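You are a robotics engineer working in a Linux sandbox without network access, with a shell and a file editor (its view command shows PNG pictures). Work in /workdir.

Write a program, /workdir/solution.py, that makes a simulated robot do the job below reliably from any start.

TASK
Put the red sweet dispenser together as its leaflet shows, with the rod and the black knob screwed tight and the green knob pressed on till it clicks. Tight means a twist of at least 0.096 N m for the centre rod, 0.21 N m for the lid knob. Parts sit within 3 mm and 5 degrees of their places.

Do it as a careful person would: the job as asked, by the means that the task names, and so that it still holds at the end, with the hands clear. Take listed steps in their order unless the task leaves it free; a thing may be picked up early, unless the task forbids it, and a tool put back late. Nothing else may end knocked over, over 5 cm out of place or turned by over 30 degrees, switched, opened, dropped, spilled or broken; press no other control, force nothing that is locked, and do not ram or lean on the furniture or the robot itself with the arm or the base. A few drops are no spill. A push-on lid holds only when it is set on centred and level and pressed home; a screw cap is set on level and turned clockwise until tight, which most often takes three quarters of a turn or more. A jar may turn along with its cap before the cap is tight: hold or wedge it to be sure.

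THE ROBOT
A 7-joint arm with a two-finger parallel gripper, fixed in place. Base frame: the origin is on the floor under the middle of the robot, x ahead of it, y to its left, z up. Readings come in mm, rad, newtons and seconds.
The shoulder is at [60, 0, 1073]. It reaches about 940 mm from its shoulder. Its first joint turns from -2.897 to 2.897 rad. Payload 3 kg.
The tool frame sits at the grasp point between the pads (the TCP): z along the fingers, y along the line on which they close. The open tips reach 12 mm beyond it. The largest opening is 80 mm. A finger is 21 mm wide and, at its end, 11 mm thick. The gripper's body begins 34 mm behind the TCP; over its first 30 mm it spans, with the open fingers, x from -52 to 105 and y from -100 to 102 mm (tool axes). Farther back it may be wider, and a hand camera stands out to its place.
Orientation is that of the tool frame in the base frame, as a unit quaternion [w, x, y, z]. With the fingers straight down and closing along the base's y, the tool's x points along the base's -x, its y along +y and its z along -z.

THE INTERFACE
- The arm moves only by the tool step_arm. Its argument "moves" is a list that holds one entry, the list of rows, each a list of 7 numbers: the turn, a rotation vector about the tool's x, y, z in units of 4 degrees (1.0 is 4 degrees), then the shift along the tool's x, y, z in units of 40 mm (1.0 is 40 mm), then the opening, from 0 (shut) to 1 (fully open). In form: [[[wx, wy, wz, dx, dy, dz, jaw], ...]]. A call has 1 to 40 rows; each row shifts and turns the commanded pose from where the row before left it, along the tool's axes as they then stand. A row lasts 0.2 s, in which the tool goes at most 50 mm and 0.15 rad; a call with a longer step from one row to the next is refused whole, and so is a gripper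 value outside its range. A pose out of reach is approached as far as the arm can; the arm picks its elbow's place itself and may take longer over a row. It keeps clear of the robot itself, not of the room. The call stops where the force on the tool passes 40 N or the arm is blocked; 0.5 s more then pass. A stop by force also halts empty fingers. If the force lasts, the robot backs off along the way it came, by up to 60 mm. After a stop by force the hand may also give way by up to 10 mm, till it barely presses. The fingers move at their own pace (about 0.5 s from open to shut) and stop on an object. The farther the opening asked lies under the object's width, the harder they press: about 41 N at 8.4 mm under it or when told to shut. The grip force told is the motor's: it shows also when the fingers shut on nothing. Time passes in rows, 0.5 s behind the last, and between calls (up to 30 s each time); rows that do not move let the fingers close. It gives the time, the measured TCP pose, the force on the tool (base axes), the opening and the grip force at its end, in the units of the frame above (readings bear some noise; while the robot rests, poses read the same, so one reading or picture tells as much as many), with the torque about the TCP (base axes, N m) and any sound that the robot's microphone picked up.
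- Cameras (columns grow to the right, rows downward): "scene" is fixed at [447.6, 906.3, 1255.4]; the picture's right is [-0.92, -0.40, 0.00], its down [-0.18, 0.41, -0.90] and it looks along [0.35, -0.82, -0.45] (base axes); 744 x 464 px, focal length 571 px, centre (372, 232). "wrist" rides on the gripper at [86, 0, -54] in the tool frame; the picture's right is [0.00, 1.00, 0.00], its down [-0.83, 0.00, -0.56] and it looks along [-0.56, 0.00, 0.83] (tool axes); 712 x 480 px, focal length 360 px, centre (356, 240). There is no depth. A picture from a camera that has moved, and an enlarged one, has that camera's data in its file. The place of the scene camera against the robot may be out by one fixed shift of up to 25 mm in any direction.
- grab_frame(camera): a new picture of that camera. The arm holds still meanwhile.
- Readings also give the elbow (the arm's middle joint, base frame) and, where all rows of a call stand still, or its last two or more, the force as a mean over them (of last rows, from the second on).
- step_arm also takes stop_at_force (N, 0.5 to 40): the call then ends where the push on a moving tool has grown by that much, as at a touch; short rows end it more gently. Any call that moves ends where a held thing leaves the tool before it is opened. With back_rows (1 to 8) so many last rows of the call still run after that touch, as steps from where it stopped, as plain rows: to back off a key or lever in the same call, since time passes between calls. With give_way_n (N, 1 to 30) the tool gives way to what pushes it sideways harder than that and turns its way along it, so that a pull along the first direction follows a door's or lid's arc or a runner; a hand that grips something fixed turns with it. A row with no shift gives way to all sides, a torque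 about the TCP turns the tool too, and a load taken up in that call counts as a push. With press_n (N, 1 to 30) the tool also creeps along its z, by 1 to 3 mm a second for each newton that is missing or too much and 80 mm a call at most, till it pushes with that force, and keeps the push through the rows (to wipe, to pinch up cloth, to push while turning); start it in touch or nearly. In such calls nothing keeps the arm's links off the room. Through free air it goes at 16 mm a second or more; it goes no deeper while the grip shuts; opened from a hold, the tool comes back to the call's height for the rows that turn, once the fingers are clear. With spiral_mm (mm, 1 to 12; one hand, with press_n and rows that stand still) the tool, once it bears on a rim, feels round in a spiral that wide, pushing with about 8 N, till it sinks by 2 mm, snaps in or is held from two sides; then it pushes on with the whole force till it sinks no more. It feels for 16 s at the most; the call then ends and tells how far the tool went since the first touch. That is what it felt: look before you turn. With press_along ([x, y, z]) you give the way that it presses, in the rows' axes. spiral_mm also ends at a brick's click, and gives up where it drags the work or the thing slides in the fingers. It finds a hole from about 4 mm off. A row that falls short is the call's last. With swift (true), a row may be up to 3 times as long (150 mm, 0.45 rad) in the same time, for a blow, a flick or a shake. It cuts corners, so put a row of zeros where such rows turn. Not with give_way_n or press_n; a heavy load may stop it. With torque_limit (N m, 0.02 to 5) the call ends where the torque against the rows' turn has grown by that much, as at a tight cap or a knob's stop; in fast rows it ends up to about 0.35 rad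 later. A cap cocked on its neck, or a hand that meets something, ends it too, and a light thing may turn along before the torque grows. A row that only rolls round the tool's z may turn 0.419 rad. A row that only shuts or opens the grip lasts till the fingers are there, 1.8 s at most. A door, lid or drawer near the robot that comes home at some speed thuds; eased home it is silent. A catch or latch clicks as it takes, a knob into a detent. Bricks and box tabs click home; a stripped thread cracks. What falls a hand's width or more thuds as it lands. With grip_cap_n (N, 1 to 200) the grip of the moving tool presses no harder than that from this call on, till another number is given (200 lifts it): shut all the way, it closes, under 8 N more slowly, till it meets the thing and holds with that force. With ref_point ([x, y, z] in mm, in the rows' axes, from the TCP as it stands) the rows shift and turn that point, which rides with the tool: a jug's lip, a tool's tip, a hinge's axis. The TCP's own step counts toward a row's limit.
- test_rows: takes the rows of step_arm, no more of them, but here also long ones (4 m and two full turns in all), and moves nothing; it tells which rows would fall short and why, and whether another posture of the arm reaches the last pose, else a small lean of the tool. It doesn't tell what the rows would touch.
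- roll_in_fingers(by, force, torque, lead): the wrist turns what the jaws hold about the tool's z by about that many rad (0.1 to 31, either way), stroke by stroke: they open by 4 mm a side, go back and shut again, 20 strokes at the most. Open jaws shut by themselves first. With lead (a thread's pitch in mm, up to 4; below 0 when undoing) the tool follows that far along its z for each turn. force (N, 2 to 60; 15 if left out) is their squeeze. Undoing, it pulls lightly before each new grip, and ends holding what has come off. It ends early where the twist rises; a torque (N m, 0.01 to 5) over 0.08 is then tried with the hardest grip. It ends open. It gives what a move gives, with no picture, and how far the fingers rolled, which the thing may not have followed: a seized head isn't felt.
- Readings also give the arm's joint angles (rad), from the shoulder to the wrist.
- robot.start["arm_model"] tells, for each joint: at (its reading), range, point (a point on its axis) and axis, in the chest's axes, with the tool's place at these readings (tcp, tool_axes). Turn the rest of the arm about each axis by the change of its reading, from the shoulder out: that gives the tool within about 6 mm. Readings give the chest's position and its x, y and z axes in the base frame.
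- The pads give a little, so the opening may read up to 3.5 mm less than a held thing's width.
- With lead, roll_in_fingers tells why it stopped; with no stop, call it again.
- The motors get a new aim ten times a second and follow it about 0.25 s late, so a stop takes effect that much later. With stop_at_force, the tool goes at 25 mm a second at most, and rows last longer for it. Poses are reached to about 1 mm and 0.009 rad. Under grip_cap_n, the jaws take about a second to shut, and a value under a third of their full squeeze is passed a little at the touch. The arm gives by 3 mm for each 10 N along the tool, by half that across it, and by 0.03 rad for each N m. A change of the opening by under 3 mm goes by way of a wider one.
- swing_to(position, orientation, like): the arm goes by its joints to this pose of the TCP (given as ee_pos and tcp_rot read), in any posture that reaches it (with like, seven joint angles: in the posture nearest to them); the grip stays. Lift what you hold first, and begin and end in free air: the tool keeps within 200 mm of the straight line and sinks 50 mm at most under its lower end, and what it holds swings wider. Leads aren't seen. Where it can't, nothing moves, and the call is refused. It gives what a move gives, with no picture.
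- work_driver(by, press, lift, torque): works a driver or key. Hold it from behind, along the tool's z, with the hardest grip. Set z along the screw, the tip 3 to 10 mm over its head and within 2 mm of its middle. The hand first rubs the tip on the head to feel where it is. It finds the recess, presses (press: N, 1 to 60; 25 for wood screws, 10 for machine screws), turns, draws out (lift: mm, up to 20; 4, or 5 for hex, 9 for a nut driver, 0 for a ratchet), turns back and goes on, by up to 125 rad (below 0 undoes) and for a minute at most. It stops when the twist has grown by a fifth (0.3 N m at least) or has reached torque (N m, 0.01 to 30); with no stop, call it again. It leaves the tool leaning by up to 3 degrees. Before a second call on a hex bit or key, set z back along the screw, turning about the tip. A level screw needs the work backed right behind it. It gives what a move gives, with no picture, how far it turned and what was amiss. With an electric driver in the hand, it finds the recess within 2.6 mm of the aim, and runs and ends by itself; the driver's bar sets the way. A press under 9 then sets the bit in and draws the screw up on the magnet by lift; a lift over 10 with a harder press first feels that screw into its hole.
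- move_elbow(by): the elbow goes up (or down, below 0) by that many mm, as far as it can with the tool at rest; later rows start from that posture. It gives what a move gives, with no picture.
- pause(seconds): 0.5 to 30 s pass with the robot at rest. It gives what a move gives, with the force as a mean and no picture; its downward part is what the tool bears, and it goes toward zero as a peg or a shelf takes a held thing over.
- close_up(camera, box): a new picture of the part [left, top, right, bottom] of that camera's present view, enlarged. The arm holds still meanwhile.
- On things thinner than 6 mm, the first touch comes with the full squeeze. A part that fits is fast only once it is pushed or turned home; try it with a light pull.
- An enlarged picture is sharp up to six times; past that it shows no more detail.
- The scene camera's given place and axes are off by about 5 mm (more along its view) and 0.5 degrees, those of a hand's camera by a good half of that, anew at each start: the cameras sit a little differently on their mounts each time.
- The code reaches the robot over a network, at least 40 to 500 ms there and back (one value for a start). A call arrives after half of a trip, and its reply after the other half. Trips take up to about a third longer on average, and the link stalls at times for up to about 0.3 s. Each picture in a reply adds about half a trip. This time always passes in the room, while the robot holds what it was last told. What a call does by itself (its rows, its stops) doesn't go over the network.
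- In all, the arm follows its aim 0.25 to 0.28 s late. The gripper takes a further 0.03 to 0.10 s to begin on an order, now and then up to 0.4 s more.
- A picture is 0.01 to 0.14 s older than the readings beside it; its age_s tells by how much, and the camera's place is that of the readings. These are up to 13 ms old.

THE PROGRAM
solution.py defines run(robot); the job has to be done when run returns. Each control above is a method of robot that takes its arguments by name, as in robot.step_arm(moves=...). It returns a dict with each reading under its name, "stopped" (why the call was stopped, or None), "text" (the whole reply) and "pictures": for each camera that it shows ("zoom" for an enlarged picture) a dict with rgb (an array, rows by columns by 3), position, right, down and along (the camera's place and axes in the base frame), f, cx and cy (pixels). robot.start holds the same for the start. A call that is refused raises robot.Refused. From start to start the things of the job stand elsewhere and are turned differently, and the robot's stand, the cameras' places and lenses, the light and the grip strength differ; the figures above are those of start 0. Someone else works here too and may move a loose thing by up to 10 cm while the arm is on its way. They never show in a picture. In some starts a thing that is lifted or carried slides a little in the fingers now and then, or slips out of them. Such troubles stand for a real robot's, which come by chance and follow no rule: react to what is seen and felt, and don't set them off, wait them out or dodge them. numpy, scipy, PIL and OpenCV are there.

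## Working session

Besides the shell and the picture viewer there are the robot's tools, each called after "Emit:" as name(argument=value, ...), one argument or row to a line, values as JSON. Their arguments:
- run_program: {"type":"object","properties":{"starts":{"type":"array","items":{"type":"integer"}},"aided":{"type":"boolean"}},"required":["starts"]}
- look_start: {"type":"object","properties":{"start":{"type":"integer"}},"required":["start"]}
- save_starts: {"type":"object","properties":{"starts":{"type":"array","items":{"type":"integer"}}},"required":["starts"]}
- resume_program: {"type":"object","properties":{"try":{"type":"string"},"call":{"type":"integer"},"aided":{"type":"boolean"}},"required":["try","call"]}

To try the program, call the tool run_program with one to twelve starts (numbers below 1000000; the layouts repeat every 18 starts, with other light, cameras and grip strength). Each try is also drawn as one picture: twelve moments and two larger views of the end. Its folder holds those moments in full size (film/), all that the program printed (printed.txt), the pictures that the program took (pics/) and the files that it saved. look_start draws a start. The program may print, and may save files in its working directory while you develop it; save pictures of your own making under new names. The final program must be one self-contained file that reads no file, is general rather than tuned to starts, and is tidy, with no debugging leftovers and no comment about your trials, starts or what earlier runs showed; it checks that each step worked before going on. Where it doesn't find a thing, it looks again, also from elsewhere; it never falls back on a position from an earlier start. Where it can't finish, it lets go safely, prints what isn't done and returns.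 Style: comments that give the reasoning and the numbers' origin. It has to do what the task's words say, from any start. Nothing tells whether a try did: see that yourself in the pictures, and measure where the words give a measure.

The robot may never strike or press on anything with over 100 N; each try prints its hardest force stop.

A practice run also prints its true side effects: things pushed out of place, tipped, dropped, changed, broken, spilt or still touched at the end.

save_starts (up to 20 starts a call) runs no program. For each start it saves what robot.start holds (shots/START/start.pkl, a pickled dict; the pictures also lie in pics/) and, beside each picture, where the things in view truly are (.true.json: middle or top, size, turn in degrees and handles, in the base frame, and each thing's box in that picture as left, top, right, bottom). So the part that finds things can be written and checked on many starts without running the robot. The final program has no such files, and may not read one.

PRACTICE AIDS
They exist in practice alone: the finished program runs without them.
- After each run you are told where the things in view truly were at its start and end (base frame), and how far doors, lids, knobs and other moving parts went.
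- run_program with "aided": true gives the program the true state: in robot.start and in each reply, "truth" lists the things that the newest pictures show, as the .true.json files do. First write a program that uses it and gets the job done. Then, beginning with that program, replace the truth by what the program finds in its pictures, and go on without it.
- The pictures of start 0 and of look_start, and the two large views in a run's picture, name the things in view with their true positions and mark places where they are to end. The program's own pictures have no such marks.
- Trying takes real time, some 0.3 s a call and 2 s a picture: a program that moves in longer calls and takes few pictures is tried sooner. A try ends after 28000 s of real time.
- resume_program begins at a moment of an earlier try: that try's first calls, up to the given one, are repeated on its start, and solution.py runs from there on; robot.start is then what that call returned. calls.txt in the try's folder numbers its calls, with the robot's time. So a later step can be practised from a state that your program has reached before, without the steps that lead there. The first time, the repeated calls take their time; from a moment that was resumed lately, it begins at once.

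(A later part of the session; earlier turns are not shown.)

```bash
cd /workdir && cat src/e_scene.py
```

```text
# ---------------------------------------------------------------- knowing where things are

TABLE_HEIGHT = 740.0    # a usual table; only the first guess, the pictures give the true height
BOARD_TOP = 12.0
LEVEL, FREE = np.array([3, 3, 0, 0, 0, 4]), np.array([4, 4, 4, 6, 6, 4])    # spreads for fit


class Part:
    """A part of the dispenser.

    width: the thickness of what the fingers grip; floor: the height on the part
    that their tips stay above; wall: the radius of the wall, if that is gripped.
    seat: its foot's place on the dispenser; entry: the height at which its foot
    first meets the dispenser. thread: the height at which its thread catches;
    torque: what it is screwed to. sure: the lowest match that counts as seeing it.
    """

    def __init__(self, name, shape, width, floor, seat, entry, wall=0.0, thread=0.0, torque=0.0,
                 sure=0.6):
        self.name, self.shape, self.width, self.floor, self.wall = name, shape, width, floor, wall
        self.seat, self.entry, self.sure = shift(*seat), entry, sure
        self.thread, self.torque = thread, torque


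ROD_TOP = 231.5
# Seats and entries were felt with the parts themselves. The gear and the drum are held high, so
# that the palm clears the rim and the rod. The torques are a quarter or more over what is asked.
PARTS = [
    Part("gear", GEAR, 24, 7, (0, 0, 66), STUD_TOP),
    Part("wheel", WHEEL, 36, 14, (0, 0, 71), STUD_TOP),
    Part("guard", GUARD, 48, 3, (0, 0, 87.5), STUD_TOP),
    Part("rod", ROD, 18, 84, (0, 0, 104), STUD_TOP, thread=111, torque=0.14, sure=0.45),
    Part("drum", DRUM, 3, 95, (0, 0, 95.5), 104, wall=52.4, sure=0.45),
    Part("lid", LID, 39, 10, (0, 0, 200), ROD_TOP),
    Part("black knob", BLACK_KNOB, 30, 2, (0, 0, 224), ROD_TOP, thread=227.5, torque=0.27, sure=0.5),
    Part("green knob", GREEN_KNOB, 34, 4, (*PIN, 60), 71.5, sure=0.5),
    Part("cup", CUP, 54, 15, (*TRAY_RING, 8), 12.4),
]


def spins(step, span=360):
    return [turn(z=a * DEG) for a in np.arange(-span / 2, span / 2 + (span < 360), step)]


def upright(shape, height=0.0):
    """The attitudes in which a thing can stand: only the guard and the board aren't round."""
    turns = spins(20) if shape is GUARD else spins(6, 180) if shape is BOARD else [np.eye(4)]
    return [shift(z=height) @ t for t in turns]


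def spread(shape, sizes):
    return sizes * np.r_[np.ones(5), shape in (GUARD, BOARD)]


def overview(angle):
    """A drawn-in tool pose at this bearing, 85 mm above the finished dispenser."""
    return unpolar([angle, 400, TABLE_HEIGHT + 330, 0, 0, 0])


class Scene:
    """What is known of the table and the things on it, and the ways of looking at them."""

    def __init__(self, arm):
        self.arm = arm
        self.places = {}        # shape: pose, for all that isn't in the hand or in the dispenser
        self.fitted = []        # the parts that are in their places
        self.load = None        # (shape, pose in the tool frame) of what the hand holds

    @property
    def site(self):
        return self.places[BASE]

    def things(self, *but):
        known = list(self.places.items()) + [(p.shape, self.site @ p.seat) for p in self.fitted]
        return [thing for thing in known if thing[0] not in but]

    def hiders(self, *but):
        held = [(self.load[0], self.arm.pose @ self.load[1])] if self.load else []
        return self.things(TABLE, *but) + [h for h in held if h[0] not in but]

    def bulk(self):
        """Points on the hand and on what it holds."""
        points = hand_points(max(self.arm.width, 80 * self.arm.jaw))
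        if self.load:
            hull = carry(self.load[1], self.load[0].hull)
            points = np.vstack([points, np.c_[hull, np.zeros(len(hull))]])
        return points

    def go(self, goal):
        """Moves through free air."""
        way = route(self.arm.aim, goal, self.bulk(), self.things())
        if way is None:
            raise Setback("there is no free way")
        for poses, room in way:
            # Rows run straight, but let the elbow wander till a joint meets its end.
            # So where there is room the arm goes by its joints, into a known posture.
            try:
                arrived = room > 15 and self.arm.swing_to(poses[-1], joints(poses[-1]))
            except self.arm.robot.Refused:
                LOG("  swing refused", polar(poses[-1]))
                room = 0
            if room <= 15:
                arrived = self.arm.follow(poses, 45, 0.14, rest=1)
            if not arrived:
                raise Setback(self.arm.reply["stopped"] or "the arm fell short")

    # ---- where to look from

    def vantages(self, targets, distances):
        """Tool poses with 25 mm of air that have one of the targets just above the fingers."""
        poses = np.array([shift(*target) @ hand(bearing(target) + yaw * DEG, lean * DEG)
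                          @ shift(*-carry(MOUNT, (0, -0.1 * distance, distance)))
                          for target in targets for distance in distances
                          for yaw in (-70, -35, 0, 35, 70) for lean in (-25, -12, 0, 15)])
        points = self.bulk() if self.load else hand_points(80)
        return poses[clearance(poses, points, self.things()) > 25]

    def look_from(self, vantage, *ball):
        """A picture from there, past open fingers unless they hold something."""
        self.go(vantage)
        if not self.load and self.arm.jaw < 1:
            self.arm.grip(80)
        return self.arm.look(*ball)

    def sees(self, tool, points, *but):
        x, y, depth = carry(inverse(tool @ MOUNT), points).T
        framed = (abs(x) < 0.9 * depth) & (y > -0.6 * depth) & (y < 0.25 * depth)
        return framed & unhidden(points, carry(tool, MOUNT[:3, 3]), self.things(TABLE, *but))

    def effort(self, poses):
        """The way to these poses in mm, with a turn of 1 rad taken as 100 mm."""
        here = polar(self.arm.aim)
        return np.array([length((polar(p) - here) * (600, 1, 1, 100, 100, 100)) for p in poses])

    def table_spots(self, step):
        """Points on the free part of the table."""
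        spots = self.places[TABLE][:3, 3] + grid(510, step)
        spots = spots[TABLE.distance(carry(inverse(self.places[TABLE]), spots)) < 1]
        for shape in (BASE, LEAFLET):
            if shape in self.places:
                spots = spots[shape.distance(carry(inverse(self.places[shape]), spots + 5 * UP)) > 8]
        return spots

    def survey(self):
        """Pictures that between them show nearly every spot of the table twice."""
        spots = self.table_spots(40) + 10 * UP
        targets = self.table_spots(170)
        poses = self.vantages(targets + np.random.uniform(-40, 40, targets.shape) * (1, 1, 0),
                              (300, 420))
        seen = np.array([self.sees(p, spots) & (length(spots - carry(p, MOUNT[:3, 3])) < 520)
                         for p in poses])
        wanted, views = np.where(seen.any(0), 3.0, 0), []
        while len(views) < 6 and (seen @ wanted).max() > 0.06 * len(spots):
            k = np.argmax(seen @ wanted * (1 - self.effort(poses) / 2500))
            views.append(self.look_from(poses[k]))
            wanted[seen[k]] = np.where(wanted[seen[k]] > 1, 1, 0)
            seen[length(poses[:, :3, 3] - poses[k, :3, 3]) < 100] = False
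        return views

    def look_at(self, shape, pose, others=(), margin=None, distance=230):
        """A picture from where the thing shows best, and from another side than the other views.

        With a margin (mm) it is enlarged to the thing and that much round it.
        """
        middle = carry(pose, shape.middle)
        points = carry(pose, shape.hull[thinned(len(shape.hull), 40)])
        poses = self.vantages([middle], (distance + shape.radius / 2, 1.4 * distance))
        if not len(poses):
            raise Setback("there is no place to look from")
        rays = np.array([carry(p, MOUNT[:3, 3]) for p in poses]) - middle
        merit = (np.array([self.sees(p, points, shape).mean() for p in poses])
                 - self.effort(poses) / 2500 - length(rays) / 800)
        for view in others:
            merit += np.minimum(length(unit(rays) - unit(view.eye - middle)), 0.5)
        return self.look_from(poses[merit.argmax()], *([middle, shape.radius + margin] if margin else []))

    # ---- the dispenser and the furniture

    def reddest(self, views):
        """Where a column of the dispenser's size would be red in all views."""
        column = Shape(colour="red", core=[arc(r, z) for r in (25, 50) for z in (15, 45, 75, 95)])
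        spots = (*SHOULDER[:2], TABLE_HEIGHT) + grid(900, 12)
        spots = spots[length((spots - SHOULDER)[:, :2]) < 900]
        return spots[np.prod([colour_share(column, np.eye(4), [view], spots, most=80)
                              for view in views], 0).argmax()]

    def find_dispenser(self):
        """Finds the dispenser from a high, drawn-in pose; returns the picture."""
        self.places = {TABLE: shift(600, 0, TABLE_HEIGHT + 140)}    # stands for all that is unknown
        scene = [View(self.arm.robot.start["pictures"]["scene"], np.zeros(6))]
        first = bearing(self.reddest(scene))
        for angle in [first, first, 0.0, 0.8, -0.8]:
            view = self.look_from(overview(angle))
            poses = [shift(*self.reddest(scene + [view]))]
            score, site = best_match(BASE, [poses[0] @ s for s in spins(5)], [view], grid(42, 3), 2)
            if score > 0.55:
                self.places = {BASE: fit(BASE, site, [view], LEVEL, windows=(4, 3, 2, 2))}
                return view
            scene = []
        raise Setback("the dispenser isn't to be seen")

    def find_furniture(self, views):
        """The dispenser faces the table's front, and the leaflet stands somewhere behind it."""
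        table = self.site
        # Lines on the floor look like the table's front edge, so the nearest clear edge counts.
        for ahead in range(100, -151, -50):
            score, pose = best_match(TABLE_FRONT, [self.site @ s for s in spins(1, 40)], views,
                                     np.arange(ahead, ahead + 51, 3)[:, None] * self.site[:3, 0], 4)
            if score > 0.7:
                table = fit(TABLE_FRONT, pose, views, np.array([6, 0, 0, 0, 0, 2]), windows=(6, 4, 3))
                break
        table = best_match(TABLE_SIDES, [table], views,
                           np.arange(-300, 301, 6)[:, None] * table[:3, 1], 4)[1]
        table = fit(TABLE_SIDES, table, views, np.array([0, 6, 0, 0, 0, 0]), windows=(5, 4, 3))
        self.places[TABLE] = self.places[SHELVING] = table
        cards = [table @ shift(100, 0, 5) @ s @ turn(y=LEAFLET_LEAN) for s in spins(2, 40)]
        score, card = best_match(LEAFLET, cards, views, grid(200, 6), 4)
        if score > 0.6:
            self.places[LEAFLET] = fit(LEAFLET, card, views, FREE / 2, windows=(6, 4, 3))

    def measure_dispenser(self):
        """Close pictures from five sides give its pose and the camera's offset on the hand."""
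        views = []
        for yaw, lean, back, height in [(0, -20, 30, 220), (85, 0, 0, 140), (0, 0, 0, 140),
                                        (-85, 0, 0, 140), (0, 25, 0, 160)]:
            goal = (shift(*self.site[:3, 3]) @ turn(z=bearing(self.site[:3, 3]))
                    @ shift(-back, 0, height) @ hand(yaw * DEG, lean * DEG))
            if clearance([goal], hand_points(80), self.things())[0] > 10:
                views.append(self.look_from(goal))
                if len(views) == 1:
                    self.places[BASE] = best_match(BASE, [self.site @ s for s in spins(2, 16)],
                                                   views, grid(15, 1.5), 1)[1]
        for _ in range(2):
            self.places[BASE] = calibrate(self.site, views)
        scores = [match(BASE, self.site, [view], slack=0.5)[0] for view in views]
        LOG("calibrated", show(self.site), self.arm.error[:3], self.arm.error[3:] / DEG, np.array(scores))
        SNAP(self, "calibrated", None, views, self.site)
        if len(views) < 4 or min(scores) < 0.6:
            raise Setback("the pictures of the dispenser don't agree")
        self.places[TABLE][2, 3] = self.site[2, 3]
        return views

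    def firm_parts(self):
        """The base and the fitted parts that have under 0.5 mm of play, as one shape; what hides it."""
        layers = [(BASE, 0)] + [(p.shape, p.seat[2, 3]) for p in self.fitted
                                if p.shape in (ROD, DRUM, LID, BLACK_KNOB)]
        return stacked(layers), self.hiders(*(shape for shape, _ in layers))

    def track_dispenser(self, views):
        """Follows the dispenser, which stands loose, through small pushes.

        Tells whether it is still about there. A glance past a held part can
        tell that, but its many like rims make any wider search there unsafe.
        """
        shape, hiders = self.firm_parts()
        seen = fit(shape, self.site, views, np.array([2, 2, 0, 0, 0, 1]), hiders)
        before, after = (match(shape, pose, views, slack=0.4, hiders=hiders, most=1200, least=0.03)[0]
                         for pose in (self.site, seen))
        LOG("  site %.2f %.2f" % (before, after), show(inverse(self.site) @ seen)[[0, 1, 5]])
        if after > max(before + 0.04, 0.65):
            self.places[BASE] = seen
        return max(before, after) > 0.62

    def recover_dispenser(self):
        """Measures the dispenser anew from two sides, wherever within 110 mm it is now."""
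        views, site = [], self.site
        for _ in range(2):
            views.append(self.look_at(self.firm_parts()[0], site, views, distance=280))
            shape, hiders = self.firm_parts()
            for reach, step, turns in [(111, 3, spins(4, 96)), (5, 0.7, spins(1, 6))]:
                site = best_match(shape, [site @ s for s in turns], views, grid(reach, step),
                                  0.7 * step, hiders, 500)[1]
            site = fit(shape, site, views, np.array([2, 2, 0, 0, 0, 1]), hiders)
            old, new = (match(shape, pose, views, slack=0.5, hiders=hiders, most=1200, least=0.1)[0]
                        for pose in (self.site, site))
            LOG("  site anew %.2f %.2f" % (old, new), show(inverse(self.site) @ site)[[0, 1, 5]])
            if new > max(old + 0.02, 0.62):
                self.places[BASE] = site
            site = self.site
        SNAP(self, "anew", None, views, site)

    # ---- loose things

    def is_free(self, shape, pose):
        """Whether the thing could be there without reaching into another."""
        points = carry(pose, np.vstack([shape.hull, shape.middle]))
        return all(other.distance(carry(inverse(place), points)).min() > -5
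                   for other, place in self.things(shape))

    def candidates(self, shape, views, near=None):
        """(match, pose) of the likeliest places where the thing stands, best first."""
        spots = self.table_spots(8)
        if near is not None:
            spots = spots[length((spots - near[:3, 3])[:, :2]) < 125]
        rough = search(shape, upright(shape), views, spots)
        if shape not in (BOARD, DRUM) and BOARD in self.places:
            board = self.places[BOARD]
            on_board = spots[BOARD.distance(carry(inverse(board), spots)) < 1]
            rough = search(shape, upright(shape, BOARD_TOP), views, on_board)[:3] + rough
        found, hiders = [], self.hiders(shape)
        for pose in itertools.islice((p for p in rough if self.is_free(shape, p)), 7):
            turns = spins(5, 20) if shape in (GUARD, BOARD) else [np.eye(4)]
            pose = best_match(shape, [pose @ t for t in turns], views, grid(7.5, 1.5), 1.2, hiders)[1]
            pose = fit(shape, pose, views, spread(shape, LEVEL), hiders, (2.5, 2, 1.5))
            found.append((match(shape, pose, views, slack=1.2, hiders=hiders)[0], pose))
        return sorted(found, key=lambda f: -f[0])

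    def note_all(self, views):
        """Notes every loose thing. Those with a colour come first: they can't be mistaken."""
        loose = [p.shape for p in PARTS if p not in self.fitted]
        for shape in sorted([BOARD] + loose, key=lambda s: (s.colour is None, s is BLACK_KNOB)):
            found = self.candidates(shape, views)
            LOG("  noted", NAMES[shape], [(round(s, 2), show(inverse(self.site) @ p)[:3].round().tolist()) for s, p in found[:2]])
            if found and found[0][0] > 0.35:
                self.places[shape] = found[0][1]
            else:
                self.places.pop(shape, None)

    def rest_pose(self, shape, pose, views):
        """The match and pose of a free fit; a thing that stands level on something is held to that."""
        hiders = self.hiders(shape)
        pose = fit(shape, pose, views, spread(shape, FREE), hiders, (3, 2, 1.5, 1, 0.8, 0.6))
        LOG("  free", show(inverse(self.site) @ pose))
        for height in self.site[2, 3] + np.array([0, BOARD_TOP]):
            if tilt(pose) < 6 * DEG and abs(pose[2, 3] - height) < 3:
                pose = shift(*pose[:2, 3], height) @ turn(z=heading(pose))
                pose = fit(shape, pose, views, spread(shape, LEVEL), hiders)
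        return match(shape, pose, views, slack=0.7, hiders=hiders)[0], pose

    def any_attitude(self, shape, pose, views):
        """The best match near pose with the thing's axis pointing any way."""
        middle = carry(pose, shape.middle)
        axes = [turn(z=a) @ turn(y=slant) for slant in np.arange(0, 181, 15) * DEG
                for a in np.linspace(0, 2 * np.pi, max(1, int(24 * np.sin(slant))), endpoint=False)]
        shifts = np.vstack([grid(12, 3) + z * UP for z in range(-6, 16, 3)])
        poses = [shift(*middle) @ axis @ shift(*-shape.middle) for axis in axes]
        return self.rest_pose(shape, best_match(shape, poses, views, shifts, 2, self.hiders(shape), 60)[1], views)

    def inspect(self, part):
        """Measures the part from two sides; tells whether it was found near its last place."""
        shape, pose = part.shape, self.places[part.shape]
        views = [self.look_at(shape, pose)]
        found = self.candidates(shape, views, pose)
        stayed = match(shape, pose, views, grid(4, 1), 1.2, self.hiders(shape)).max()
        if found and found[0][0] > stayed + 0.1:
            pose = self.places[shape] = found[0][1]
        views.append(self.look_at(shape, pose, views, margin=25))
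        pose = best_match(shape, [pose], views, grid(8, 1), 1.0, self.hiders(shape))[1]
        score, pose = self.rest_pose(shape, pose, views)
        if score < part.sure + 0.2 or tilt(pose) > 0:
            other = self.any_attitude(shape, pose, views)
            score, pose = other if other[0] > score + 0.03 else (score, pose)
        SNAP(self, "inspect", part, views, pose)
        LOG("inspect", part.name, round(stayed, 2), round(score, 2), show(inverse(self.site) @ pose))
        if score > part.sure:
            self.places[shape] = pose
        return score > part.sure

    def locate(self, part):
        for _ in range(3):
            for _ in range(2):
                if part.shape in self.places and self.inspect(part):
                    return self.places[part.shape]
            self.note_all(self.survey())
        raise Setback("it isn't to be seen")
```

```bash
cd /workdir && sed -n 1,330p src/f_job.py
```

```text
# ---------------------------------------------------------------- the job

PITCH = 1.25        # both threads are M8
FINGER_ROOM = 9.0   # between each open finger and the part on the way down
HOVER = 50.0        # above the grip: the fingertips are then clear of the tallest stud
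CRAMPED = 2.5       # the cost of a grip with only a few mm round both fingers and hand
GIVE = 0.3          # mm for each N along the tool, from the data sheet


def raised(tools, by):
    """Tool poses moved upward, but square to the closing line so that the fingers pass the part."""
    tools = np.array(tools)
    closing = tools[..., :3, 1]
    tools[..., :3, 3] += by * unit(UP - closing * closing[..., 2:])
    return tools


class Job(Scene):
    """Picks the parts up one by one and puts them in their places."""

    def __init__(self, arm):
        super().__init__(arm)
        self.missed = []        # tool poses of grips that didn't work

    # ---- choosing grips

    def awkwardness(self, poses, opening, obstacles, rises, least=0.5):
        """For tool poses and those above them: 0 with room all round, infinite where they don't fit."""
        poses = np.array(poses)
        points = hand_points(opening)
        body, fingers = points[:len(HAND)], points[len(HAND):]
        around = [o for o in obstacles if o[0] is not TABLE]
        _, _, skew, roll, _ = posture(poses)
        cost = 0.1 * abs(roll) + 4 * skew
        for rise in rises:
            live = np.flatnonzero(np.isfinite(cost))
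            if not len(live):
                break
            above = raised(poses[live], rise)
            rooms = np.array([clearance(above, body, obstacles), clearance(above, fingers, around),
                              clearance(above, fingers, [(TABLE, self.places[TABLE])])])
            cramped = (1 - rooms[:2] / [[20], [8]]).clip(0).sum(0) / len(rises)
            cost[live] += np.where(rooms.min(0) > least, 2 * cramped, np.inf)
        return cost

    def best_seating(self, part, grip, least=0.5):
        """(cost, pose, room for a clockwise stroke) of the part's best turn in its seat."""
        seats = [self.site @ part.seat @ s for s in ([np.eye(4)] if part.shape is GUARD else spins(10))]
        cost = self.awkwardness(np.array(seats) @ grip, part.width + 8, self.things(part.shape),
                                (0, part.entry - part.seat[2, 3] + 8, HOVER, HOVER + 25), least)
        strokes = np.cumprod([np.roll(np.isfinite(cost), k) for k in range(1, 31)], 0).sum(0) * 10 * DEG
        if part.torque:
            # A screw may be let go only once it has caught, so its first stroke should be long.
            cost = np.where(strokes > 2, cost + 0.5 * (300 * DEG - strokes), np.inf)
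        return cost.min(), seats[cost.argmin()], strokes[cost.argmin()]

    def best_parking(self, part, grip, least=0.5):
        """(cost, pose) for standing the part on a free spot of the table near the dispenser.

        It may be let go at under half the slant at which it would tip over.
        """
        shape, spots = part.shape, self.table_spots(40)
        radius = shape.hull[:, 0].max()
        room = np.min([other.distance(carry(inverse(place), spots + 5 * UP))
                       for other, place in self.things(TABLE, shape)], 0) - radius
        inside = (abs(carry(inverse(self.places[TABLE]), spots)[:, :2]) < TABLE.boxes[0, 1, :2] - 90).all(1)
        merit = np.where(inside & (room > 10),
                         room.clip(max=70) - 0.1 * length(spots - self.site[:3, 3]), -1e3)
        for slant in np.arange(0, 0.45 * np.arctan2(radius, shape.middle[2]), 12 * DEG):
            leaning = [shift(z=radius * np.sin(slant)) @ turn(*side * slant * grip[:3, 1])
                       for side in {np.sign(slant), -np.sign(slant)}]
            stands = [shift(*spots[k]) @ s @ attitude for k in np.argsort(-merit)[:6]
                      for s in spins(30) for attitude in leaning]
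            cost = 5 * slant + self.awkwardness(np.array(stands) @ grip, part.width + 8,
                                                self.things(shape), (0, HOVER), least)
            if np.isfinite(cost.min()):
                break
        return cost.min(), stands[cost.argmin()]

    def grip_at(self, part, pose, yaw, lean, roll=0.0, offset=(0, 0, 0)):
        """A tool pose on the part. It leans about the line on which the fingers close.

        A round grip allows any such lean. The drum's axis is kept on the side
        where the palm is flatter, and a rod that lies is held near its middle.
        """
        floor = ROD.middle[2] if part.shape is ROD and tilt(pose) > 45 * DEG else part.floor
        height = floor + 1.5 + 11.5 * np.cos(lean) + 10.5 * abs(np.sin(lean))
        tool = pose @ turn(z=yaw) @ shift(*offset) @ shift(0, part.wall, height) @ hand(0, lean) @ turn(x=roll)
        # On a part that lies, the fingertips are drawn back from the table, by 8 mm at most.
        lowest = tool[2, 3] + 11.5 * tool[2, 2] - 10.5 * abs(tool[2, 0])
        return shift(z=np.clip(self.site[2, 3] + 2 - lowest, 0, 8)) @ tool

    def regret(self, tools):
        """The cost of trying again what has failed."""
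        return np.array([2.0 * sum(apart(tool, old) < 20 and length(rotvec(inverse(tool) @ old)) < 0.4
                                   for old in self.missed) for tool in tools])

    def choose_grip(self, part, pose, ending):
        """(cost, tool pose) of the grip that best suits both where the part is and where it goes."""
        # A screw is started by turning the hand round it, which needs a nearly upright hand.
        screwing = part.torque and ending == self.best_seating
        best = (np.inf, None)
        for lean in sorted(np.arange(-90, 91, 5) * DEG, key=abs):
            leaning = abs(lean) * (5 if screwing else 1.5)
            if leaning > best[0] or abs(lean) > tilt(pose) + (11 if screwing else 46) * DEG:
                break
            tools = [self.grip_at(part, pose, yaw, lean) for yaw in np.arange(0, 360, 10) * DEG]
            cost = leaning + self.regret(tools) + self.awkwardness(
                tools, part.width + 2 * FINGER_ROOM, self.things(part.shape), (0, 20, HOVER))
            # Only the guard isn't round, so that it matters where round it the grip is.
            for k in np.argsort(cost)[:len(cost) if part.shape is GUARD else 1]:
                if cost[k] < best[0]:
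                    total = cost[k] + ending(part, inverse(pose) @ tools[k])[0]
                    best = min(best, (total, tools[k]), key=lambda b: b[0])
        LOG("grip", part.name, ending.__name__, round(best[0], 2), best[1] is not None and polar(best[1]) / (DEG, 1, 1, DEG, DEG, DEG))
        return best

    def cramped_grip(self, part, pose):
        """(tool pose, opening) for a part that is hemmed in: a search for the grip with most room.

        A low part may be gripped high, a little askew, and off centre, so that the
        closing fingers drag it along; 7 mm of it stay between the pads.
        """
        low = part.shape.middle[2] < 20
        spare = min(2 * part.shape.middle[2] - part.floor - 8.5, 9)
        # Yaw, lean, roll, and the offsets along the pads, along the closing line and upward.
        limits = np.array([np.inf, 45 * DEG, 15 * DEG * low, 5, min(18, 36 - part.width / 2) * low, spare])
        obstacles = [(other, place) for other, place in self.things(part.shape, TABLE)
                     if other.distance(carry(inverse(place), pose[:3, 3])) < 250]
        random = np.random.default_rng(len(self.missed))

        def opening(x):
            return part.width + 2 * abs(x[4]) + 8 + 20 * abs(x[2])

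        def rated(x):
            x = x.clip(-limits, limits)
            x[5] = np.clip(x[5], 0, max(spare - part.width / 2 * abs(x[2]), 0))
            tool, points = self.grip_at(part, pose, *x[:3], x[3:]), hand_points(opening(x))
            room = min(clearance([raised(tool, rise) for rise in (0, 20, HOVER)], points, obstacles).min(),
                       clearance([tool], points, [(TABLE, self.places[TABLE])])[0] + 3)
            return min(room, 8) - length(x[2:] * (4, 0.1, 0.04, 0.1)) - self.regret([tool])[0], room, x, tool

        sizes = np.r_[np.pi, limits[1:]]
        found = [rated(random.uniform(-1, 1, 6) * sizes) for _ in range(600)]
        for scale in (0.3, 0.25, 0.2, 0.15, 0.1, 0.07):
            found = sorted(found, key=lambda f: -f[0])[:20]
            found += [rated(f[2] + scale * random.normal(size=6) * sizes * (0.2, 0.5, 1, 1, 1, 1))
                      for f in found for _ in range(10)]
        _, room, x, tool = max(found, key=lambda f: f[0])
        LOG("cramped", part.name, round(room, 1), x / (DEG, DEG, DEG, 1, 1, 1), polar(tool) / (DEG, 1, 1, DEG, DEG, DEG))
        if room < -1:
            raise Setback("no grip suits it")
        return tool, opening(x)

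    # ---- holding

    def holds(self, part):
        """The pads give by up to 3.5 mm; shut on nothing they read 0."""
        return max(part.width - 4.5, 0.8) < self.arm.width < part.width + 3

    def last_look(self, part):
        """Where the part is now, in case it was moved while the arm was on its way."""
        shape, pose, hiders = part.shape, self.places[part.shape], self.hiders(part.shape)
        views = [self.arm.look(carry(pose, shape.middle), shape.radius + 15)]
        if unhidden(carry(pose, shape.hull), views[0].eye, hiders).mean() < 0.5:
            LOG("last look hidden")
            return pose
        seen = best_match(shape, [pose], views, grid(6, 0.5), 0.5, hiders)[1]
        seen = fit(shape, seen, views, spread(shape, LEVEL / 2), hiders, (1, 0.8, 0.6, 0.6))
        score = match(shape, seen, views, slack=0.6, hiders=hiders)[0]
        SNAP(self, "last look", part, views, seen)
        LOG("last look", round(score, 2), show(inverse(pose) @ seen)[[0, 1, 5]], TRUE(part, seen))
        if score < part.sure:
            raise Setback("it isn't where it was")
        return seen

    def take_hold(self, part, tool, opening=None):
        """Grips the part with the tool at this pose."""
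        arm, shape = self.arm, part.shape
        grip = inverse(self.places[shape]) @ tool
        self.missed.append(tool)        # until it has worked
        self.go(raised(tool, HOVER))
        pose = self.places[shape] = self.last_look(part)
        arm.grip(opening or part.width + 2 * FINGER_ROOM)
        arm.follow([raised(pose @ grip, 25), pose @ grip], 4, stop_at_force=5)
        if apart(arm.pose, pose @ grip) > 3:
            LOG("  met", show(inverse(pose @ grip) @ arm.pose), arm.force)
            raise Setback("the fingers met something")
        arm.grip(0)
        LOG("gripped", arm.width, arm.reply["grip_force"], arm.force, show(inverse(pose @ grip) @ arm.pose))
        if not self.holds(part):
            raise Setback("the fingers didn't shut on it")
        self.missed.pop()
        # The pads square and centre what they grip.
        held = inverse(arm.pose) @ pose
        point = carry(held, grip[2, 3] * UP)
        squared = swing(held[:3, 2], unit(held[:3, 2] * (1, 0, 1)))
        self.load = (shape, shift(point[0], -part.wall, point[2]) @ squared @ shift(*-point) @ held)
        del self.places[shape]
        self.check_load(part)

    def lift(self, part, height):
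        """Tells whether the part came up. None weighs 3 N, and 11 N would lift the dispenser."""
        start = self.arm.aim
        free = self.move(part, [shift(z=height) @ start], 4, stop_at_force=6)
        if not free:
            self.move(part, [start], 2, stop_at_force=6)
        return free

    def check_load(self, part):
        """Looks whether the part has slid in the fingers; returns the picture."""
        arm, shape = self.arm, part.shape
        if not self.holds(part):
            raise Setback("it slipped out of the fingers")
        view = arm.look(carry(arm.pose @ self.load[1], shape.middle), shape.radius + 60)
        pose, hiders = arm.pose @ self.load[1], self.hiders(shape, BASE, *(p.shape for p in self.fitted))
        SNAP(self, "load", part, [view], pose)
        before = score = match(shape, pose, [view], slack=0.4, hiders=hiders)[0]
        # Between two pads it mostly just shifts along them; a pivot has to fit clearly better.
        shifts = grid(15, 1, arm.pose[:3, 0], arm.pose[:3, 2])
        pivots = [arm.pose @ turn(y=a * DEG) @ self.load[1] for a in range(-30, 31, 2)]
        for rough in [pose] + [best_match(shape, p, [view], shifts, 0.6, hiders)[1] for p in ([pose], pivots)]:
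            for _ in range(2):
                rough = fit(shape, rough, [view], spread(shape, FREE / 2), hiders, (1.5, 1.2, 1, 0.8, 0.6))
            found = match(shape, rough, [view], slack=0.4, hiders=hiders)[0]
            if found > max(score + 0.1, part.sure):
                score, pose = found, rough
        LOG("  in hand %.2f %.2f" % (before, score), show(inverse(arm.pose) @ pose @ inverse(self.load[1])).round(1), TRUE(part, pose, arm.pose), "SLID" * int(score > before))
        if score > before:
            self.load = (shape, inverse(arm.pose) @ pose)
        return view

    def release(self, part):
        """Opens just enough for the narrow well, and draws the hand up."""
        arm = self.arm
        if self.load:
            self.places[part.shape], self.load = arm.pose @ self.load[1], None
        if arm.width < part.width + 5:
            arm.grip(part.width + 8)
        arm.follow([raised(arm.aim, HOVER)], 5, stop_at_force=8)
        if clearance([arm.aim], hand_points(80), self.things())[0] > 0:
            arm.grip(80)

    def set_down(self, part):
        """Stands the held part on the table, to be gripped anew."""
        self.check_load(part)
        grip = inverse(self.load[1])
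        cost, stand = self.best_parking(part, grip, least=-1.5)
        if not np.isfinite(cost):
            raise Setback("there is no place to put it down")
        self.go(shift(z=30) @ stand @ grip)
        self.check_load(part)
        self.move(part, [shift(z=5) @ stand @ inverse(self.load[1])], 4, stop_at_force=4)
        self.move(part, [shift(z=-10) @ self.arm.aim], 0.8, stop_at_force=2.5)
        LOG("  set down", show(inverse(self.site) @ self.arm.pose @ self.load[1]), self.arm.force)
        self.ease(part)
        self.release(part)
        self.places[part.shape] = shift(*stand[:2, 3], self.site[2, 3]) @ turn(z=heading(stand))

    # ---- putting in

    def foot(self):
        """The held part's foot, in the dispenser's frame."""
        return carry(inverse(self.site) @ self.arm.pose, self.load[1][:3, 3])

    def move(self, part, poses, *steps, **options):
        """Follows poses with the part in the hand; tells whether nothing stopped it."""
        whole = self.arm.follow(poses, *steps, **options)
        if not self.holds(part):
            raise Setback("it slipped out of the fingers")
        return whole

    def bring(self, part):
        """Holds the part just over its seat, level and centred; returns the room for a stroke."""
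        # The cup waits a little in front of its place, clear of the chute.
        hover = shift(*(-6 if part.shape is CUP else 0) * self.site[:3, 0]
                      + (part.entry - part.seat[2, 3] + 10) * UP)
        doubted = False
        for _ in range(6):
            held, site = self.load[1], self.site
            # The hand's model has margins of 1 mm and more, which a slide may use up.
            cost, seat, stroke = self.best_seating(part, inverse(held), least=-1)
            if not np.isfinite(cost):
                raise Setback("it can't be put in as it is held")
            self.go(hover @ seat @ inverse(held))
            if not self.track_dispenser([self.check_load(part)]) and not doubted:
                self.recover_dispenser()
                doubted = True
            elif self.load[1] is held and apart(self.site, site) < 2:
                return stroke
        raise Setback("it keeps sliding in the fingers")

    def centre(self, part, place):
        """Brings the foot over this place, 2 mm above the entry.

        Only by shifts: a turn, however small, would leave the hand up to half a degree off.
        """
        for height in (4, 3, 2):
            miss = np.r_[place, part.entry + height] - self.foot()
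            self.move(part, [shift(*self.site[:3, :3] @ miss) @ self.arm.aim], 2, stop_at_force=5)
            LOG("  centred", self.foot())

    def lower(self, part, height, step, force):
        """Lowers the foot to this height, or till it bears on something; returns its height."""
        self.move(part, [shift(z=height - self.foot()[2]) @ self.arm.aim], step, stop_at_force=force)
        LOG("  lowered", self.foot(), self.arm.force, bool(self.arm.reply["stopped"]))
        return self.foot()[2]

    def press(self, part, force, rows, **options):
        """Pushes straight down, however the hand leans; returns the foot's height."""
        self.move(part, [self.arm.aim], rest=rows, press_n=force,
                  press_along=(-self.arm.aim[2, :3]).tolist(), **options)
        LOG("  press", force, options, self.foot(), self.arm.force, self.arm.reply["moment"], self.arm.reply["stopped"], EXTRA(self.arm.reply))
        return self.foot()[2]

    def ease(self, part):
        """Takes the push off."""
        self.move(part, [shift(z=GIVE * max(self.arm.force[2], 0)) @ self.arm.aim], 1)

    def find_snag(self, part):
        """Lifts the part off what it bears on; returns the level direction from its axis to that.

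        The place follows from how the force and the torque on the tool change.
        """
        arm = self.arm
        self.press(part, 3.5, 6)
        tool, foot = arm.pose[:3, 3], carry(arm.pose, self.load[1][:3, 3])
        force, moment = arm.force, np.array(arm.reply["moment"])
        self.move(part, [shift(z=4) @ arm.aim], 2, rest=3)
        force, moment = force - arm.force, 1000 * (moment - arm.reply["moment"])
```

```bash
cd /workdir && sed -n 331,600p src/f_job.py; cat my/debug.py; cat my/dev.py
```

```text
        snag = tool + np.cross(force, moment) / max(force @ force, 1)
        snag += force * (foot - snag)[2] / max(force[2], 1)
        LOG("  snag", force, (self.site[:3, :3].T @ (snag - foot)).round(), self.foot())
        return unit((self.site[:3, :3].T @ (snag - foot))[:2])

    def is_down(self, part):
        return self.foot()[2] < part.seat[2, 3] + 1.8

    def slide_on(self, part):
        """For the parts that chamfers guide over the post or the rod."""
        depth = part.seat[2, 3]
        self.centre(part, part.seat[:2, 3])
        self.lower(part, depth - 2, 1.5, 5)
        for options in ({}, {}, {"spiral_mm": 3}):
            if part.shape is GUARD and self.foot()[2] < depth + 5:
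                self.clear_keys(part)
            if not self.is_down(part):
                self.press(part, 8, 12, **options)
        return self.is_down(part)

    def clear_keys(self, part):
        """Two keys, 3 mm high, leave the guard 4 degrees each way: it is turned off the one it is on."""
        for _ in range(4):
            if not self.is_down(part):
                side = np.sign(self.find_snag(part)[1])
                axis = shift(*carry(self.arm.pose, self.load[1][:3, 3]))
                self.move(part, [axis @ turn(z=side * 4 * DEG) @ inverse(axis) @ self.arm.aim], 2, 0.02)
                self.lower(part, part.seat[2, 3] - 2, 0.8, 4)

    def sink_drum(self, part):
        """Its recess has half a mm of play and no chamfer: a ring of places is tried round it."""
        depth = part.seat[2, 3]
        for place in [(0, 0)] + [0.9 * np.array([np.cos(a), np.sin(a)]) for a in np.arange(5) * 144 * DEG]:
            self.centre(part, place)
            if self.lower(part, depth - 2, 0.6, 3) < depth + 4:
                if not self.is_down(part):
                    self.press(part, 6, 8)
                return self.is_down(part)
        return False

    def stand_cup(self, part):
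        """The chute overhangs its place by 1.5 mm, so it goes down in front, within the ring's play."""
        place, depth = part.seat[:2, 3], part.seat[2, 3]
        self.centre(part, place - (1.5, 0))
        if self.lower(part, depth + 1, 1, 4) < depth + 3:
            self.move(part, [shift(*self.site[:3, :2] @ (place - self.foot()[:2])) @ self.arm.aim], 1,
                      stop_at_force=3)
            self.lower(part, depth - 2, 0.6, 3)
        return self.is_down(part)

    def snap_on(self, part):
        """Presses till the click and no harder, since a hard push also pries it sideways."""
        arm = self.arm
        arm.heard = ""
        self.centre(part, part.seat[:2, 3])
        self.lower(part, part.seat[2, 3] - 3, 0.8, 5)
        for force, options in [(8, {}), (12, {"spiral_mm": 3}), (20, {})]:
            if "snap" not in arm.heard:
                self.press(part, force, 8, **options)
        return "snap" in arm.heard.split("pop")[-1]

    def start_thread(self, part, stroke):
        """Turns the part onto its stud in one stroke, then tries it with a light pull."""
        arm = self.arm
        self.centre(part, part.seat[:2, 3])
        self.lower(part, part.thread - 4, 0.8, 4)
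        if self.press(part, 4, 6) > part.thread + 2.5:      # it stands on the stud's end
            if self.press(part, 5, 8, spiral_mm=3) > part.thread + 2.5:
                return False
        axis = shift(*carry(arm.pose, self.load[1][:3, 3]))
        stroke = min(stroke, ROLL_LIMITS[1] - 0.3 - arm.reply["joint angles"][6])
        turned = [axis @ shift(z=-PITCH * a / 2 / np.pi) @ turn(z=-a) @ inverse(axis) @ arm.aim
                  for a in np.linspace(0, stroke, 38)[1:]]
        self.move(part, turned, turn_step=0.145, press_n=4, press_along=(-arm.aim[2, :3]).tolist())
        LOG("  stroke", stroke, self.foot(), arm.force, arm.reply["stopped"], arm.reply["moment"])
        self.ease(part)
        start = arm.aim
        fast = not self.move(part, [shift(z=5) @ start], 0.4, stop_at_force=3)
        LOG("  pull", self.foot(), arm.force, fast)
        if fast:
            self.move(part, [start], 1)
        return fast

    def tighten(self, part):
        """Rolls the started part in the upright hand till the twist is reached."""
        arm = self.arm
        axis = carry(inverse(self.site) @ arm.pose, self.load[1][:3, 3])
        arm.grip(part.width + 12)
        self.places[part.shape], self.load = self.site @ shift(*axis), None
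        arm.follow([self.site @ shift(*axis + (part.floor + 13) * UP)
                    @ hand(heading(inverse(self.site) @ arm.aim @ DOWN))], 2)
        for _ in range(6):
            arm.take(arm.robot.roll_in_fingers(by=31, force=15, torque=part.torque, lead=PITCH))
            arm.jaw = arm.width / 80
            LOG("  roll", show(inverse(self.site) @ arm.pose @ DOWN), arm.reply["stopped"], EXTRA(arm.reply), arm.reply["time"])
            if "rose to the torque" in (arm.reply["stopped"] or ""):
                return
        raise Setback("it doesn't get tight")

    def insert(self, part):
        """Puts the held part in, lifting it off and looking anew where it doesn't go."""
        way_in = {DRUM: self.sink_drum, GREEN_KNOB: self.snap_on, CUP: self.stand_cup}
        for attempt in range(3):
            if attempt:
                self.check_load(part)
                self.recover_dispenser()
            stroke = self.bring(part)
            if part.torque:
                if self.start_thread(part, stroke):
                    return self.tighten(part)
            elif way_in.get(part.shape, self.slide_on)(part):
                return self.ease(part)
            LOG("  AGAIN")
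            if not self.lift(part, part.entry + 10 - self.foot()[2]):       # it has caught after all
                return self.tighten(part) if part.torque else None
        raise Setback("it doesn't go in")

    def is_seated(self, part):
        """Looks whether the part sits within 2.5 mm and 4.5 degrees, if need be from other sides."""
        shape = part.shape
        self.places[shape] = self.site @ part.seat
        views = [self.arm.look()]
        for attempt in range(2):
            if attempt:
                self.recover_dispenser()
                views.append(self.look_at(shape, self.site @ part.seat, views, margin=60))
            else:
                self.track_dispenser(views)
            seat, hiders = self.site @ part.seat, self.hiders(shape)
            SNAP(self, "seated", part, views, seat)
            pose = fit(shape, seat, views, spread(shape, FREE / 2), hiders, (3, 2, 1.5, 1, 0.8, 0.6))
            score = match(shape, pose, views, slack=0.7, hiders=hiders)[0]
            LOG("seated", part.name, round(score, 2), show(inverse(seat) @ pose), TRUE(part, pose), self.arm.reply["time"])
            if score > part.sure and apart(pose, seat) < 2.5 and length(rotvec(inverse(seat) @ pose)) < 4.5 * DEG:
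                del self.places[shape]
                return True
        return False

    # ---- the steps

    def free_hand(self, part):
        """Brings the hand back to free air, empty."""
        arm = self.arm
        if self.load and self.holds(part):
            return self.set_down(part)
        if self.load:       # what slipped out is sought below the hand
            self.places[part.shape] = shift(*(arm.pose @ self.load[1])[:2, 3], self.site[2, 3])
            self.load = None
        if clearance([arm.aim], self.bulk(), self.things())[0] < 10:
            self.release(part)

    def move_aside(self, part):
        """Stands the part upright on a free spot."""
        pose = self.places[part.shape]
        cost, tool = self.choose_grip(part, pose, self.best_parking)
        if cost < CRAMPED + 1.5 * tilt(pose):
            self.take_hold(part, tool)
        else:
            self.take_hold(part, *self.cramped_grip(part, pose))
        if not self.lift(part, 40):
            self.release(part)
            raise Setback("it doesn't come up")
        self.set_down(part)

    def put_in(self, part):
        """A part that leans, lies, or can't be gripped as its seat needs, is stood elsewhere first."""
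        pose = self.locate(part)
        tool = self.choose_grip(part, pose, self.best_seating)[1] if tilt(pose) < 6 * DEG else None
        if tool is None:
            self.move_aside(part)
            raise Setback("it can't be gripped as its seat needs")
        self.take_hold(part, tool)
        if self.lift(part, 40):
            self.insert(part)
        elif part.torque and length(self.foot()[:2]) < 3:       # it is on its thread already
            self.tighten(part)
        self.release(part)
        if not self.is_seated(part):
            raise Setback("it isn't in its place")
        self.fitted.append(part)

    def shut_in(self, part):
        """Whether the dispenser, once it is tall, may keep the hand from the part."""
        if part.shape not in self.places:
            return True
        before = PARTS[:PARTS.index(part)]
        then = Job(self.arm)
        then.fitted = before
        then.places = {shape: pose for shape, pose in self.places.items()
                       if all(shape is not p.shape for p in before)}
        pose = self.places[part.shape]
        # Its radius and half the hand's length make 160 mm.
        return apart(pose, self.site) < 190 and then.choose_grip(part, pose, then.best_parking)[0] > CRAMPED

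    def fetch_out(self, part):
        self.locate(part)
        if self.shut_in(part):
            self.move_aside(part)

    def persist(self, step, part, attempts):
        """Does the step; after a setback it frees the hand and begins anew from what it sees."""
        for _ in range(attempts):
            try:
                if self.load:
                    self.free_hand(part)
                return step(part)
            except Setback as setback:
                LOG("SETBACK", part.name, setback, self.arm.width, show(inverse(self.site) @ self.arm.pose)[:3], self.arm.reply["time"])
                trouble = setback
                with suppress(Setback):
                    self.free_hand(part)
        raise Setback(f"{part.name}: {trouble}")

    def work(self):
        first = self.find_dispenser()
        self.find_furniture([first])
        self.measure_dispenser()
        views = [first] + self.survey()
        self.find_furniture(views)
        LOG("furniture", show(inverse(self.site) @ self.places[TABLE]), LEAFLET in self.places and show(inverse(self.site) @ self.places[LEAFLET]))
        self.note_all(views)
        for k, part in enumerate(PARTS):
            if part.shape is ROD:       # from here on the dispenser is tall
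                for later in filter(self.shut_in, PARTS[k + 1:]):
                    # Should this fail, the part gets another chance in its turn.
                    with suppress(Setback):
                        self.persist(self.fetch_out, later, 3)
            self.persist(self.put_in, part, 8)

    def withdraw(self):
        """Ends with the hand empty and well clear."""
        for part in PARTS:
            if self.load and self.load[0] is part.shape:
                # With no place for it, it is let down onto whatever is below.
                self.arm.follow([shift(z=-300) @ self.arm.aim], 4, stop_at_force=3)
                self.release(part)
        if BASE in self.places:
            with suppress(Setback):
                self.go(overview(bearing(self.site[:3, 3])))


def run(robot):
    job = Job(Arm(robot))
    try:
        job.work()
        print("The dispenser is put together.")
    except (Setback, robot.Refused) as trouble:
        print(f"Not done: {', '.join(p.name for p in PARTS if p not in job.fitted)} ({trouble}).")
    job.withdraw()


np.set_printoptions(precision=2, suppress=True, linewidth=200, legacy="1.25")
_log = open("log.txt", "w")
def LOG(*a): print(*a, file=_log, flush=True)
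def show(T): return np.r_[T[:3, 3], rotvec(T) / DEG]
def EXTRA(r): return [l[:150] for l in r['text'].split('\n') if l.split(':')[0] not in ('time','ee_pos','tcp_rot','force','moment','grip_width','grip_force','joint angles','elbow','chest position','chest axes','mean force','truth','stops so far','elbow') and not l.startswith(('joints allow','stopped'))]
NAMES = {p.shape: p.name for p in PARTS} | {BOARD: "board"}
import pickle as _pickle
_snaps = open("snaps.pkl", "wb")
_truth = {}
_TN = {'gear': 'drive gear', 'wheel': 'portion wheel', 'guard': 'guard plate', 'drum': 'dispenser drum', 'lid': 'dispenser lid', 'cup': 'catch cup', 'rod': 'centre rod', 'black knob': 'lid knob', 'green knob': 'turning knob'}
_H = {'gear': 20, 'wheel': 26, 'guard': 15, 'drum': 110, 'lid': 24, 'cup': 34, 'rod': 127.5, 'black knob': 20, 'green knob': 24}
_View_init = View.__init__
def _init(self, picture, error, opening=None):
    _View_init(self, picture, error, opening)
    self.key = (np.array(picture["position"]), picture["f"], picture["cx"], opening)
View.__init__ = _init
class _Spy:
    def __init__(self, robot): self._r = robot; self.start = robot.start; self.Refused = robot.Refused; self.n = 0
    def __getattr__(self, name):
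        def call(**k):
            r = getattr(self._r, name)(**k); self.n += 1
            if name == "step_arm" and "press_n" in k and not _truth.get("_said"): LOG("keys", list(r)); _truth["_said"] = 1
            if r.get("pictures") and r.get("truth"):
                _s = _truth.get('_said'); _truth.clear(); _truth['_said'] = _s; t = r["truth"]; t = t.get("things", t) if isinstance(t, dict) else t
                _truth.update({x["name"]: x for x in t if isinstance(x, dict) and "name" in x})
            if any(w in r["text"].lower() for w in ("sound", "heard", "thud", "click", "crack")) or (r.get("stopped") and "changed by as much" not in r["stopped"]):
                LOG("    [%d %s]" % (self.n, name), r.get("stopped"), EXTRA(r))
            return r
        return call
def TRUE(part, pose, axes=np.eye(4)):
    t = _truth.get(_TN[part.name])
    if not t: return "-"
    mid = carry(pose, (-12 * (part.shape is GUARD), 0, _H[part.name] / 2))
    return "true" + str((axes[:3, :3].T @ (np.array(t["centre"]) - mid)).round(1)) + (" tilt %s" % t["tilt"] if t.get("tilt") else "")
def SNAP(job, tag, part, views, pose):
    _pickle.dump(dict(tag=tag, part=part and part.name, views=[v.key for v in views], pose=pose, error=job.arm.error.copy(), tool=job.arm.pose,
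        places={NAMES.get(s, "base" if s is BASE else "table" if s is TABLE else "leaflet" if s is LEAFLET else "shelving"): p for s, p in job.places.items()},
        fitted=[p.name for p in job.fitted], load=job.load and job.load[1], truth=dict(_truth), call=job.arm.robot.n), _snaps); _snaps.flush()
_run = run
def run(robot):
    _run(_Spy(robot))
import glob,sys,os,json
for _f in sorted(glob.glob('/workdir/src/*.py')): exec(compile(open(_f).read(),_f,'exec'))
np.set_printoptions(precision=2,suppress=True,linewidth=170)
def load(p):
    p=p[:-4] if p.endswith('.png') else p
    d=json.load(open(p+'.json')); d={k:(np.array(v) if isinstance(v,list) else v) for k,v in d.items()}
    d['rgb']=cv2.imread(p+'.png')[:,:,::-1].copy(); return d
def overlay(view,things,k=1,hiders=(),mask=True):
    im=cv2.resize(view.image[:,:,::-1],None,fx=k,fy=k,interpolation=cv2.INTER_CUBIC).clip(0,255)
    im=(255*(im/255)**.65).astype(np.uint8)
    if mask:
        cs,_=cv2.findContours(cv2.resize(view.free,None,fx=k,fy=k,interpolation=cv2.INTER_NEAREST),cv2.RETR_LIST,cv2.CHAIN_APPROX_NONE); cv2.drawContours(im,cs,-1,(255,0,255),1)
    for sh,T in things:
        p,n=visible_edges(sh,T,view,hiders,200)
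        for q in view.project(carry(T,p)):
            if abs(q).max()<3000: cv2.circle(im,(int(((q[0]+.5)*k-.5)*16),int(((q[1]+.5)*k-.5)*16)),13,(255,255,0),-1,cv2.LINE_AA,4)
    return im
def montage(ims,cols,out='/workdir/my/t1.png',w=620):
    ims=[cv2.resize(i,(w,int(w*480/712)),interpolation=cv2.INTER_AREA) for i in ims]
    while len(ims)%cols: ims.append(ims[0]*0)
    cv2.imwrite(out,np.vstack([np.hstack(ims[i:i+cols]) for i in range(0,len(ims),cols)]))
def show(T): return np.r_[T[:3,3],rotvec(T)/DEG]
def resid(shape_edges,base_shape,T,views,w=0.8,hiders=()):
    """per-curve radial / vertical correction"""
    for e in shape_edges:
        sh=Shape(edges=[e],tubes=base_shape.tubes,boxes=base_shape.boxes,opaque=base_shape.opaque); A=[];b=[];W=[];N=0
        for v in views:
            p,t=sh.edges(carry(inverse(T),v.eye),9999)
            if not len(p): continue
            s=v.shows(carry(T,p))
            for o,oT in hiders: s&=~o.hides(carry(inverse(oT)@T,p),carry(inverse(oT),v.eye))
            p,t=p[s],t[s]
            if len(p)<3: continue
            n=v.normals(carry(T,p),t@T[:3,:3].T); at=v.project(carry(T,p)); sc=v.scale(T[:3,3])
            m,wt=nearest_edges(v,at,n,max(1.5,w*sc)); out=np.cross(t,UP)
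            A.append(np.array([((v.project(carry(T,p+d))-at)*n).sum(1) for d in (out,UP,np.array([1,0,0]),np.array([0,1,0]))]).T/sc); b.append(m/sc); W.append(wt); N+=len(p)
        if not A: continue
        A,b,W=np.vstack(A),np.concatenate(b),np.concatenate(W); x=np.zeros(4)
        for i in range(10):
            ww=W/(1+((b-A@x)/.2)**2)**2; x=np.linalg.solve((A.T*ww)@A+.3*np.eye(4),(A.T*ww)@b)
        print('  curve',e[0][0],'dr,dz,dx,dy',x,'mad %.2f'%np.median(abs(b-A@x)),'w %.2f'%W.mean(),N)
_B={0:(694,81,-90),2:(363,477,-45),9:(544,81,-90),14:(644,31,-90)}
_P={0:(838,-143,-83),1:(699,-182,-77),2:(620,339,-46),3:(437,-602,-134),4:(742,157,-48),5:(551,454,-53),6:(605,397,-42),7:(634,397,-44),8:(552,294,-45),9:(633,-155,-90),10:(633,351,-54),11:(610,377,-20),12:(591,423,-41),13:(620,357,-55),14:(738,-230,-85),15:(503,419,-59),16:(537,500,-45),17:(317,-466,-125)}
def truth(i):
    t={}
    for f in glob.glob(f'/workdir/shots/{i}/pics/*.true.json'):
        for x in json.load(open(f))['things']: t[x['name']]=x
    b=_B.get(i) or (*t['dispenser base']['centre'][:2],t['dispenser base']['yaw'])
    out={'site':shift(b[0],b[1],740)@turn(z=(b[2]+90)*DEG)@shift(39.5,23.5),'peg board':shift(*_P[i][:2],740)@turn(z=_P[i][2]*DEG)}
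    for n,x in t.items():
        if n not in('dispenser base','peg board'):
            T=shift(*x['centre'][:2],x['foot_top_z'][0])@turn(z=(x['yaw']+90)*DEG)
            out[n]=T@shift(12) if n=='guard plate' else T
    return out
def stage1(i,err):
    d='/workdir/runs/%s_start%d/'%('010' if i<9 else '011',i)
    F=sorted(glob.glob(d+'pics/*_wrist.png'))[1:]
    return [View(load(f),err,80) for f in F]
def resid2(curves,solid,items,w=0.8,dof=(1,1,0,0)):
    """items: (pose, view, hiders); per-curve correction over all of them"""
    for e in curves:
        sh=Shape(edges=[e],tubes=solid.tubes,boxes=solid.boxes,opaque=solid.opaque); A=[];b=[];W=[]
        for T,v,hiders in items:
            p,t=sh.edges(carry(inverse(T),v.eye),9999)
            if not len(p): continue
            s=v.shows(carry(T,p))
            for o,oT in hiders: s&=~o.hides(carry(inverse(oT)@T,p),carry(inverse(oT),v.eye))
            p,t=p[s],t[s]
            if len(p)<3: continue
            n=v.normals(carry(T,p),t@T[:3,:3].T); at=v.project(carry(T,p)); sc=v.scale(T[:3,3])
            m,wt=nearest_edges(v,at,n,max(1.5,w*sc)); out=np.cross(t,UP)
            A.append(np.array([((v.project(carry(T,p+d))-at)*n).sum(1) for d in (out,UP,np.array([1,0,0]),np.array([0,1,0]))]).T/sc*dof); b.append(m/sc); W.append(wt)
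        if not A: continue
        A,b,W=np.vstack(A),np.concatenate(b),np.concatenate(W); x=np.zeros(4)
        for i in range(10):
            ww=W/(1+((b-A@x)/.25)**2)**2; x=np.linalg.solve((A.T*ww)@A+.3*np.eye(4),(A.T*ww)@b)
        print('  curve',e[0][0],'dr,dz,dx,dy',x,'mad %.2f'%np.median(abs(b-A@x)),'w %.2f'%W.mean(),len(W))
LOG=print
NAMES = {p.shape: p.name for p in PARTS} | {BOARD: "board"}
TNAMES={'drive gear':GEAR,'portion wheel':WHEEL,'guard plate':GUARD,'dispenser drum':DRUM,'dispenser lid':LID,'catch cup':CUP,'centre rod':ROD,'lid knob':BLACK_KNOB,'turning knob':GREEN_KNOB,'peg board':BOARD}
np.set_printoptions(legacy='1.25')
import pickle
SNAP=lambda *a:None; TRUE=lambda *a:''
SHAPES={v:k for k,v in NAMES.items()}|{'base':BASE,'table':TABLE,'leaflet':LEAFLET,'shelving':SHELVING}
PART={p.name:p for p in PARTS}
def snaps(d,tag=None,part=None):
    out=[]; f=open(d+'/snaps.pkl','rb'); J=None
    while True:
        try: s=pickle.load(f)
        except Exception: break
        s['dir']=d
        if (tag is None or s['tag']==tag) and (part is None or s['part']==part): out.append(s)
    return out
_J={}
def views_of(s):
    d=s['dir']
    if d not in _J: _J[d]=[(f[:-5],json.load(open(f))) for f in sorted(glob.glob(d+'/pics/*.json')) if 'true' not in f and 'scene' not in f]
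    out=[]
    for pos,f,cx,op in s['views']:
        n=min(_J[d],key=lambda j:length(np.array(j[1]['position'])-pos)+abs(j[1]['f']-f)+abs(j[1]['cx']-cx))[0]
        v=View(load(n),s['error'].copy() if not out else out[0].error,op); v.name=n; out.append(v)
    return out
def job_of(s):
    class A: pass
    a=A(); a.pose=a.aim=s['tool']; a.error=s['error']; J=Job(a)
    J.places={SHAPES[k]:v for k,v in s['places'].items()}; J.fitted=[PART[n] for n in s['fitted']]
    J.load=None if s['load'] is None else (PART[s['part']].shape,s['load']); return J
```

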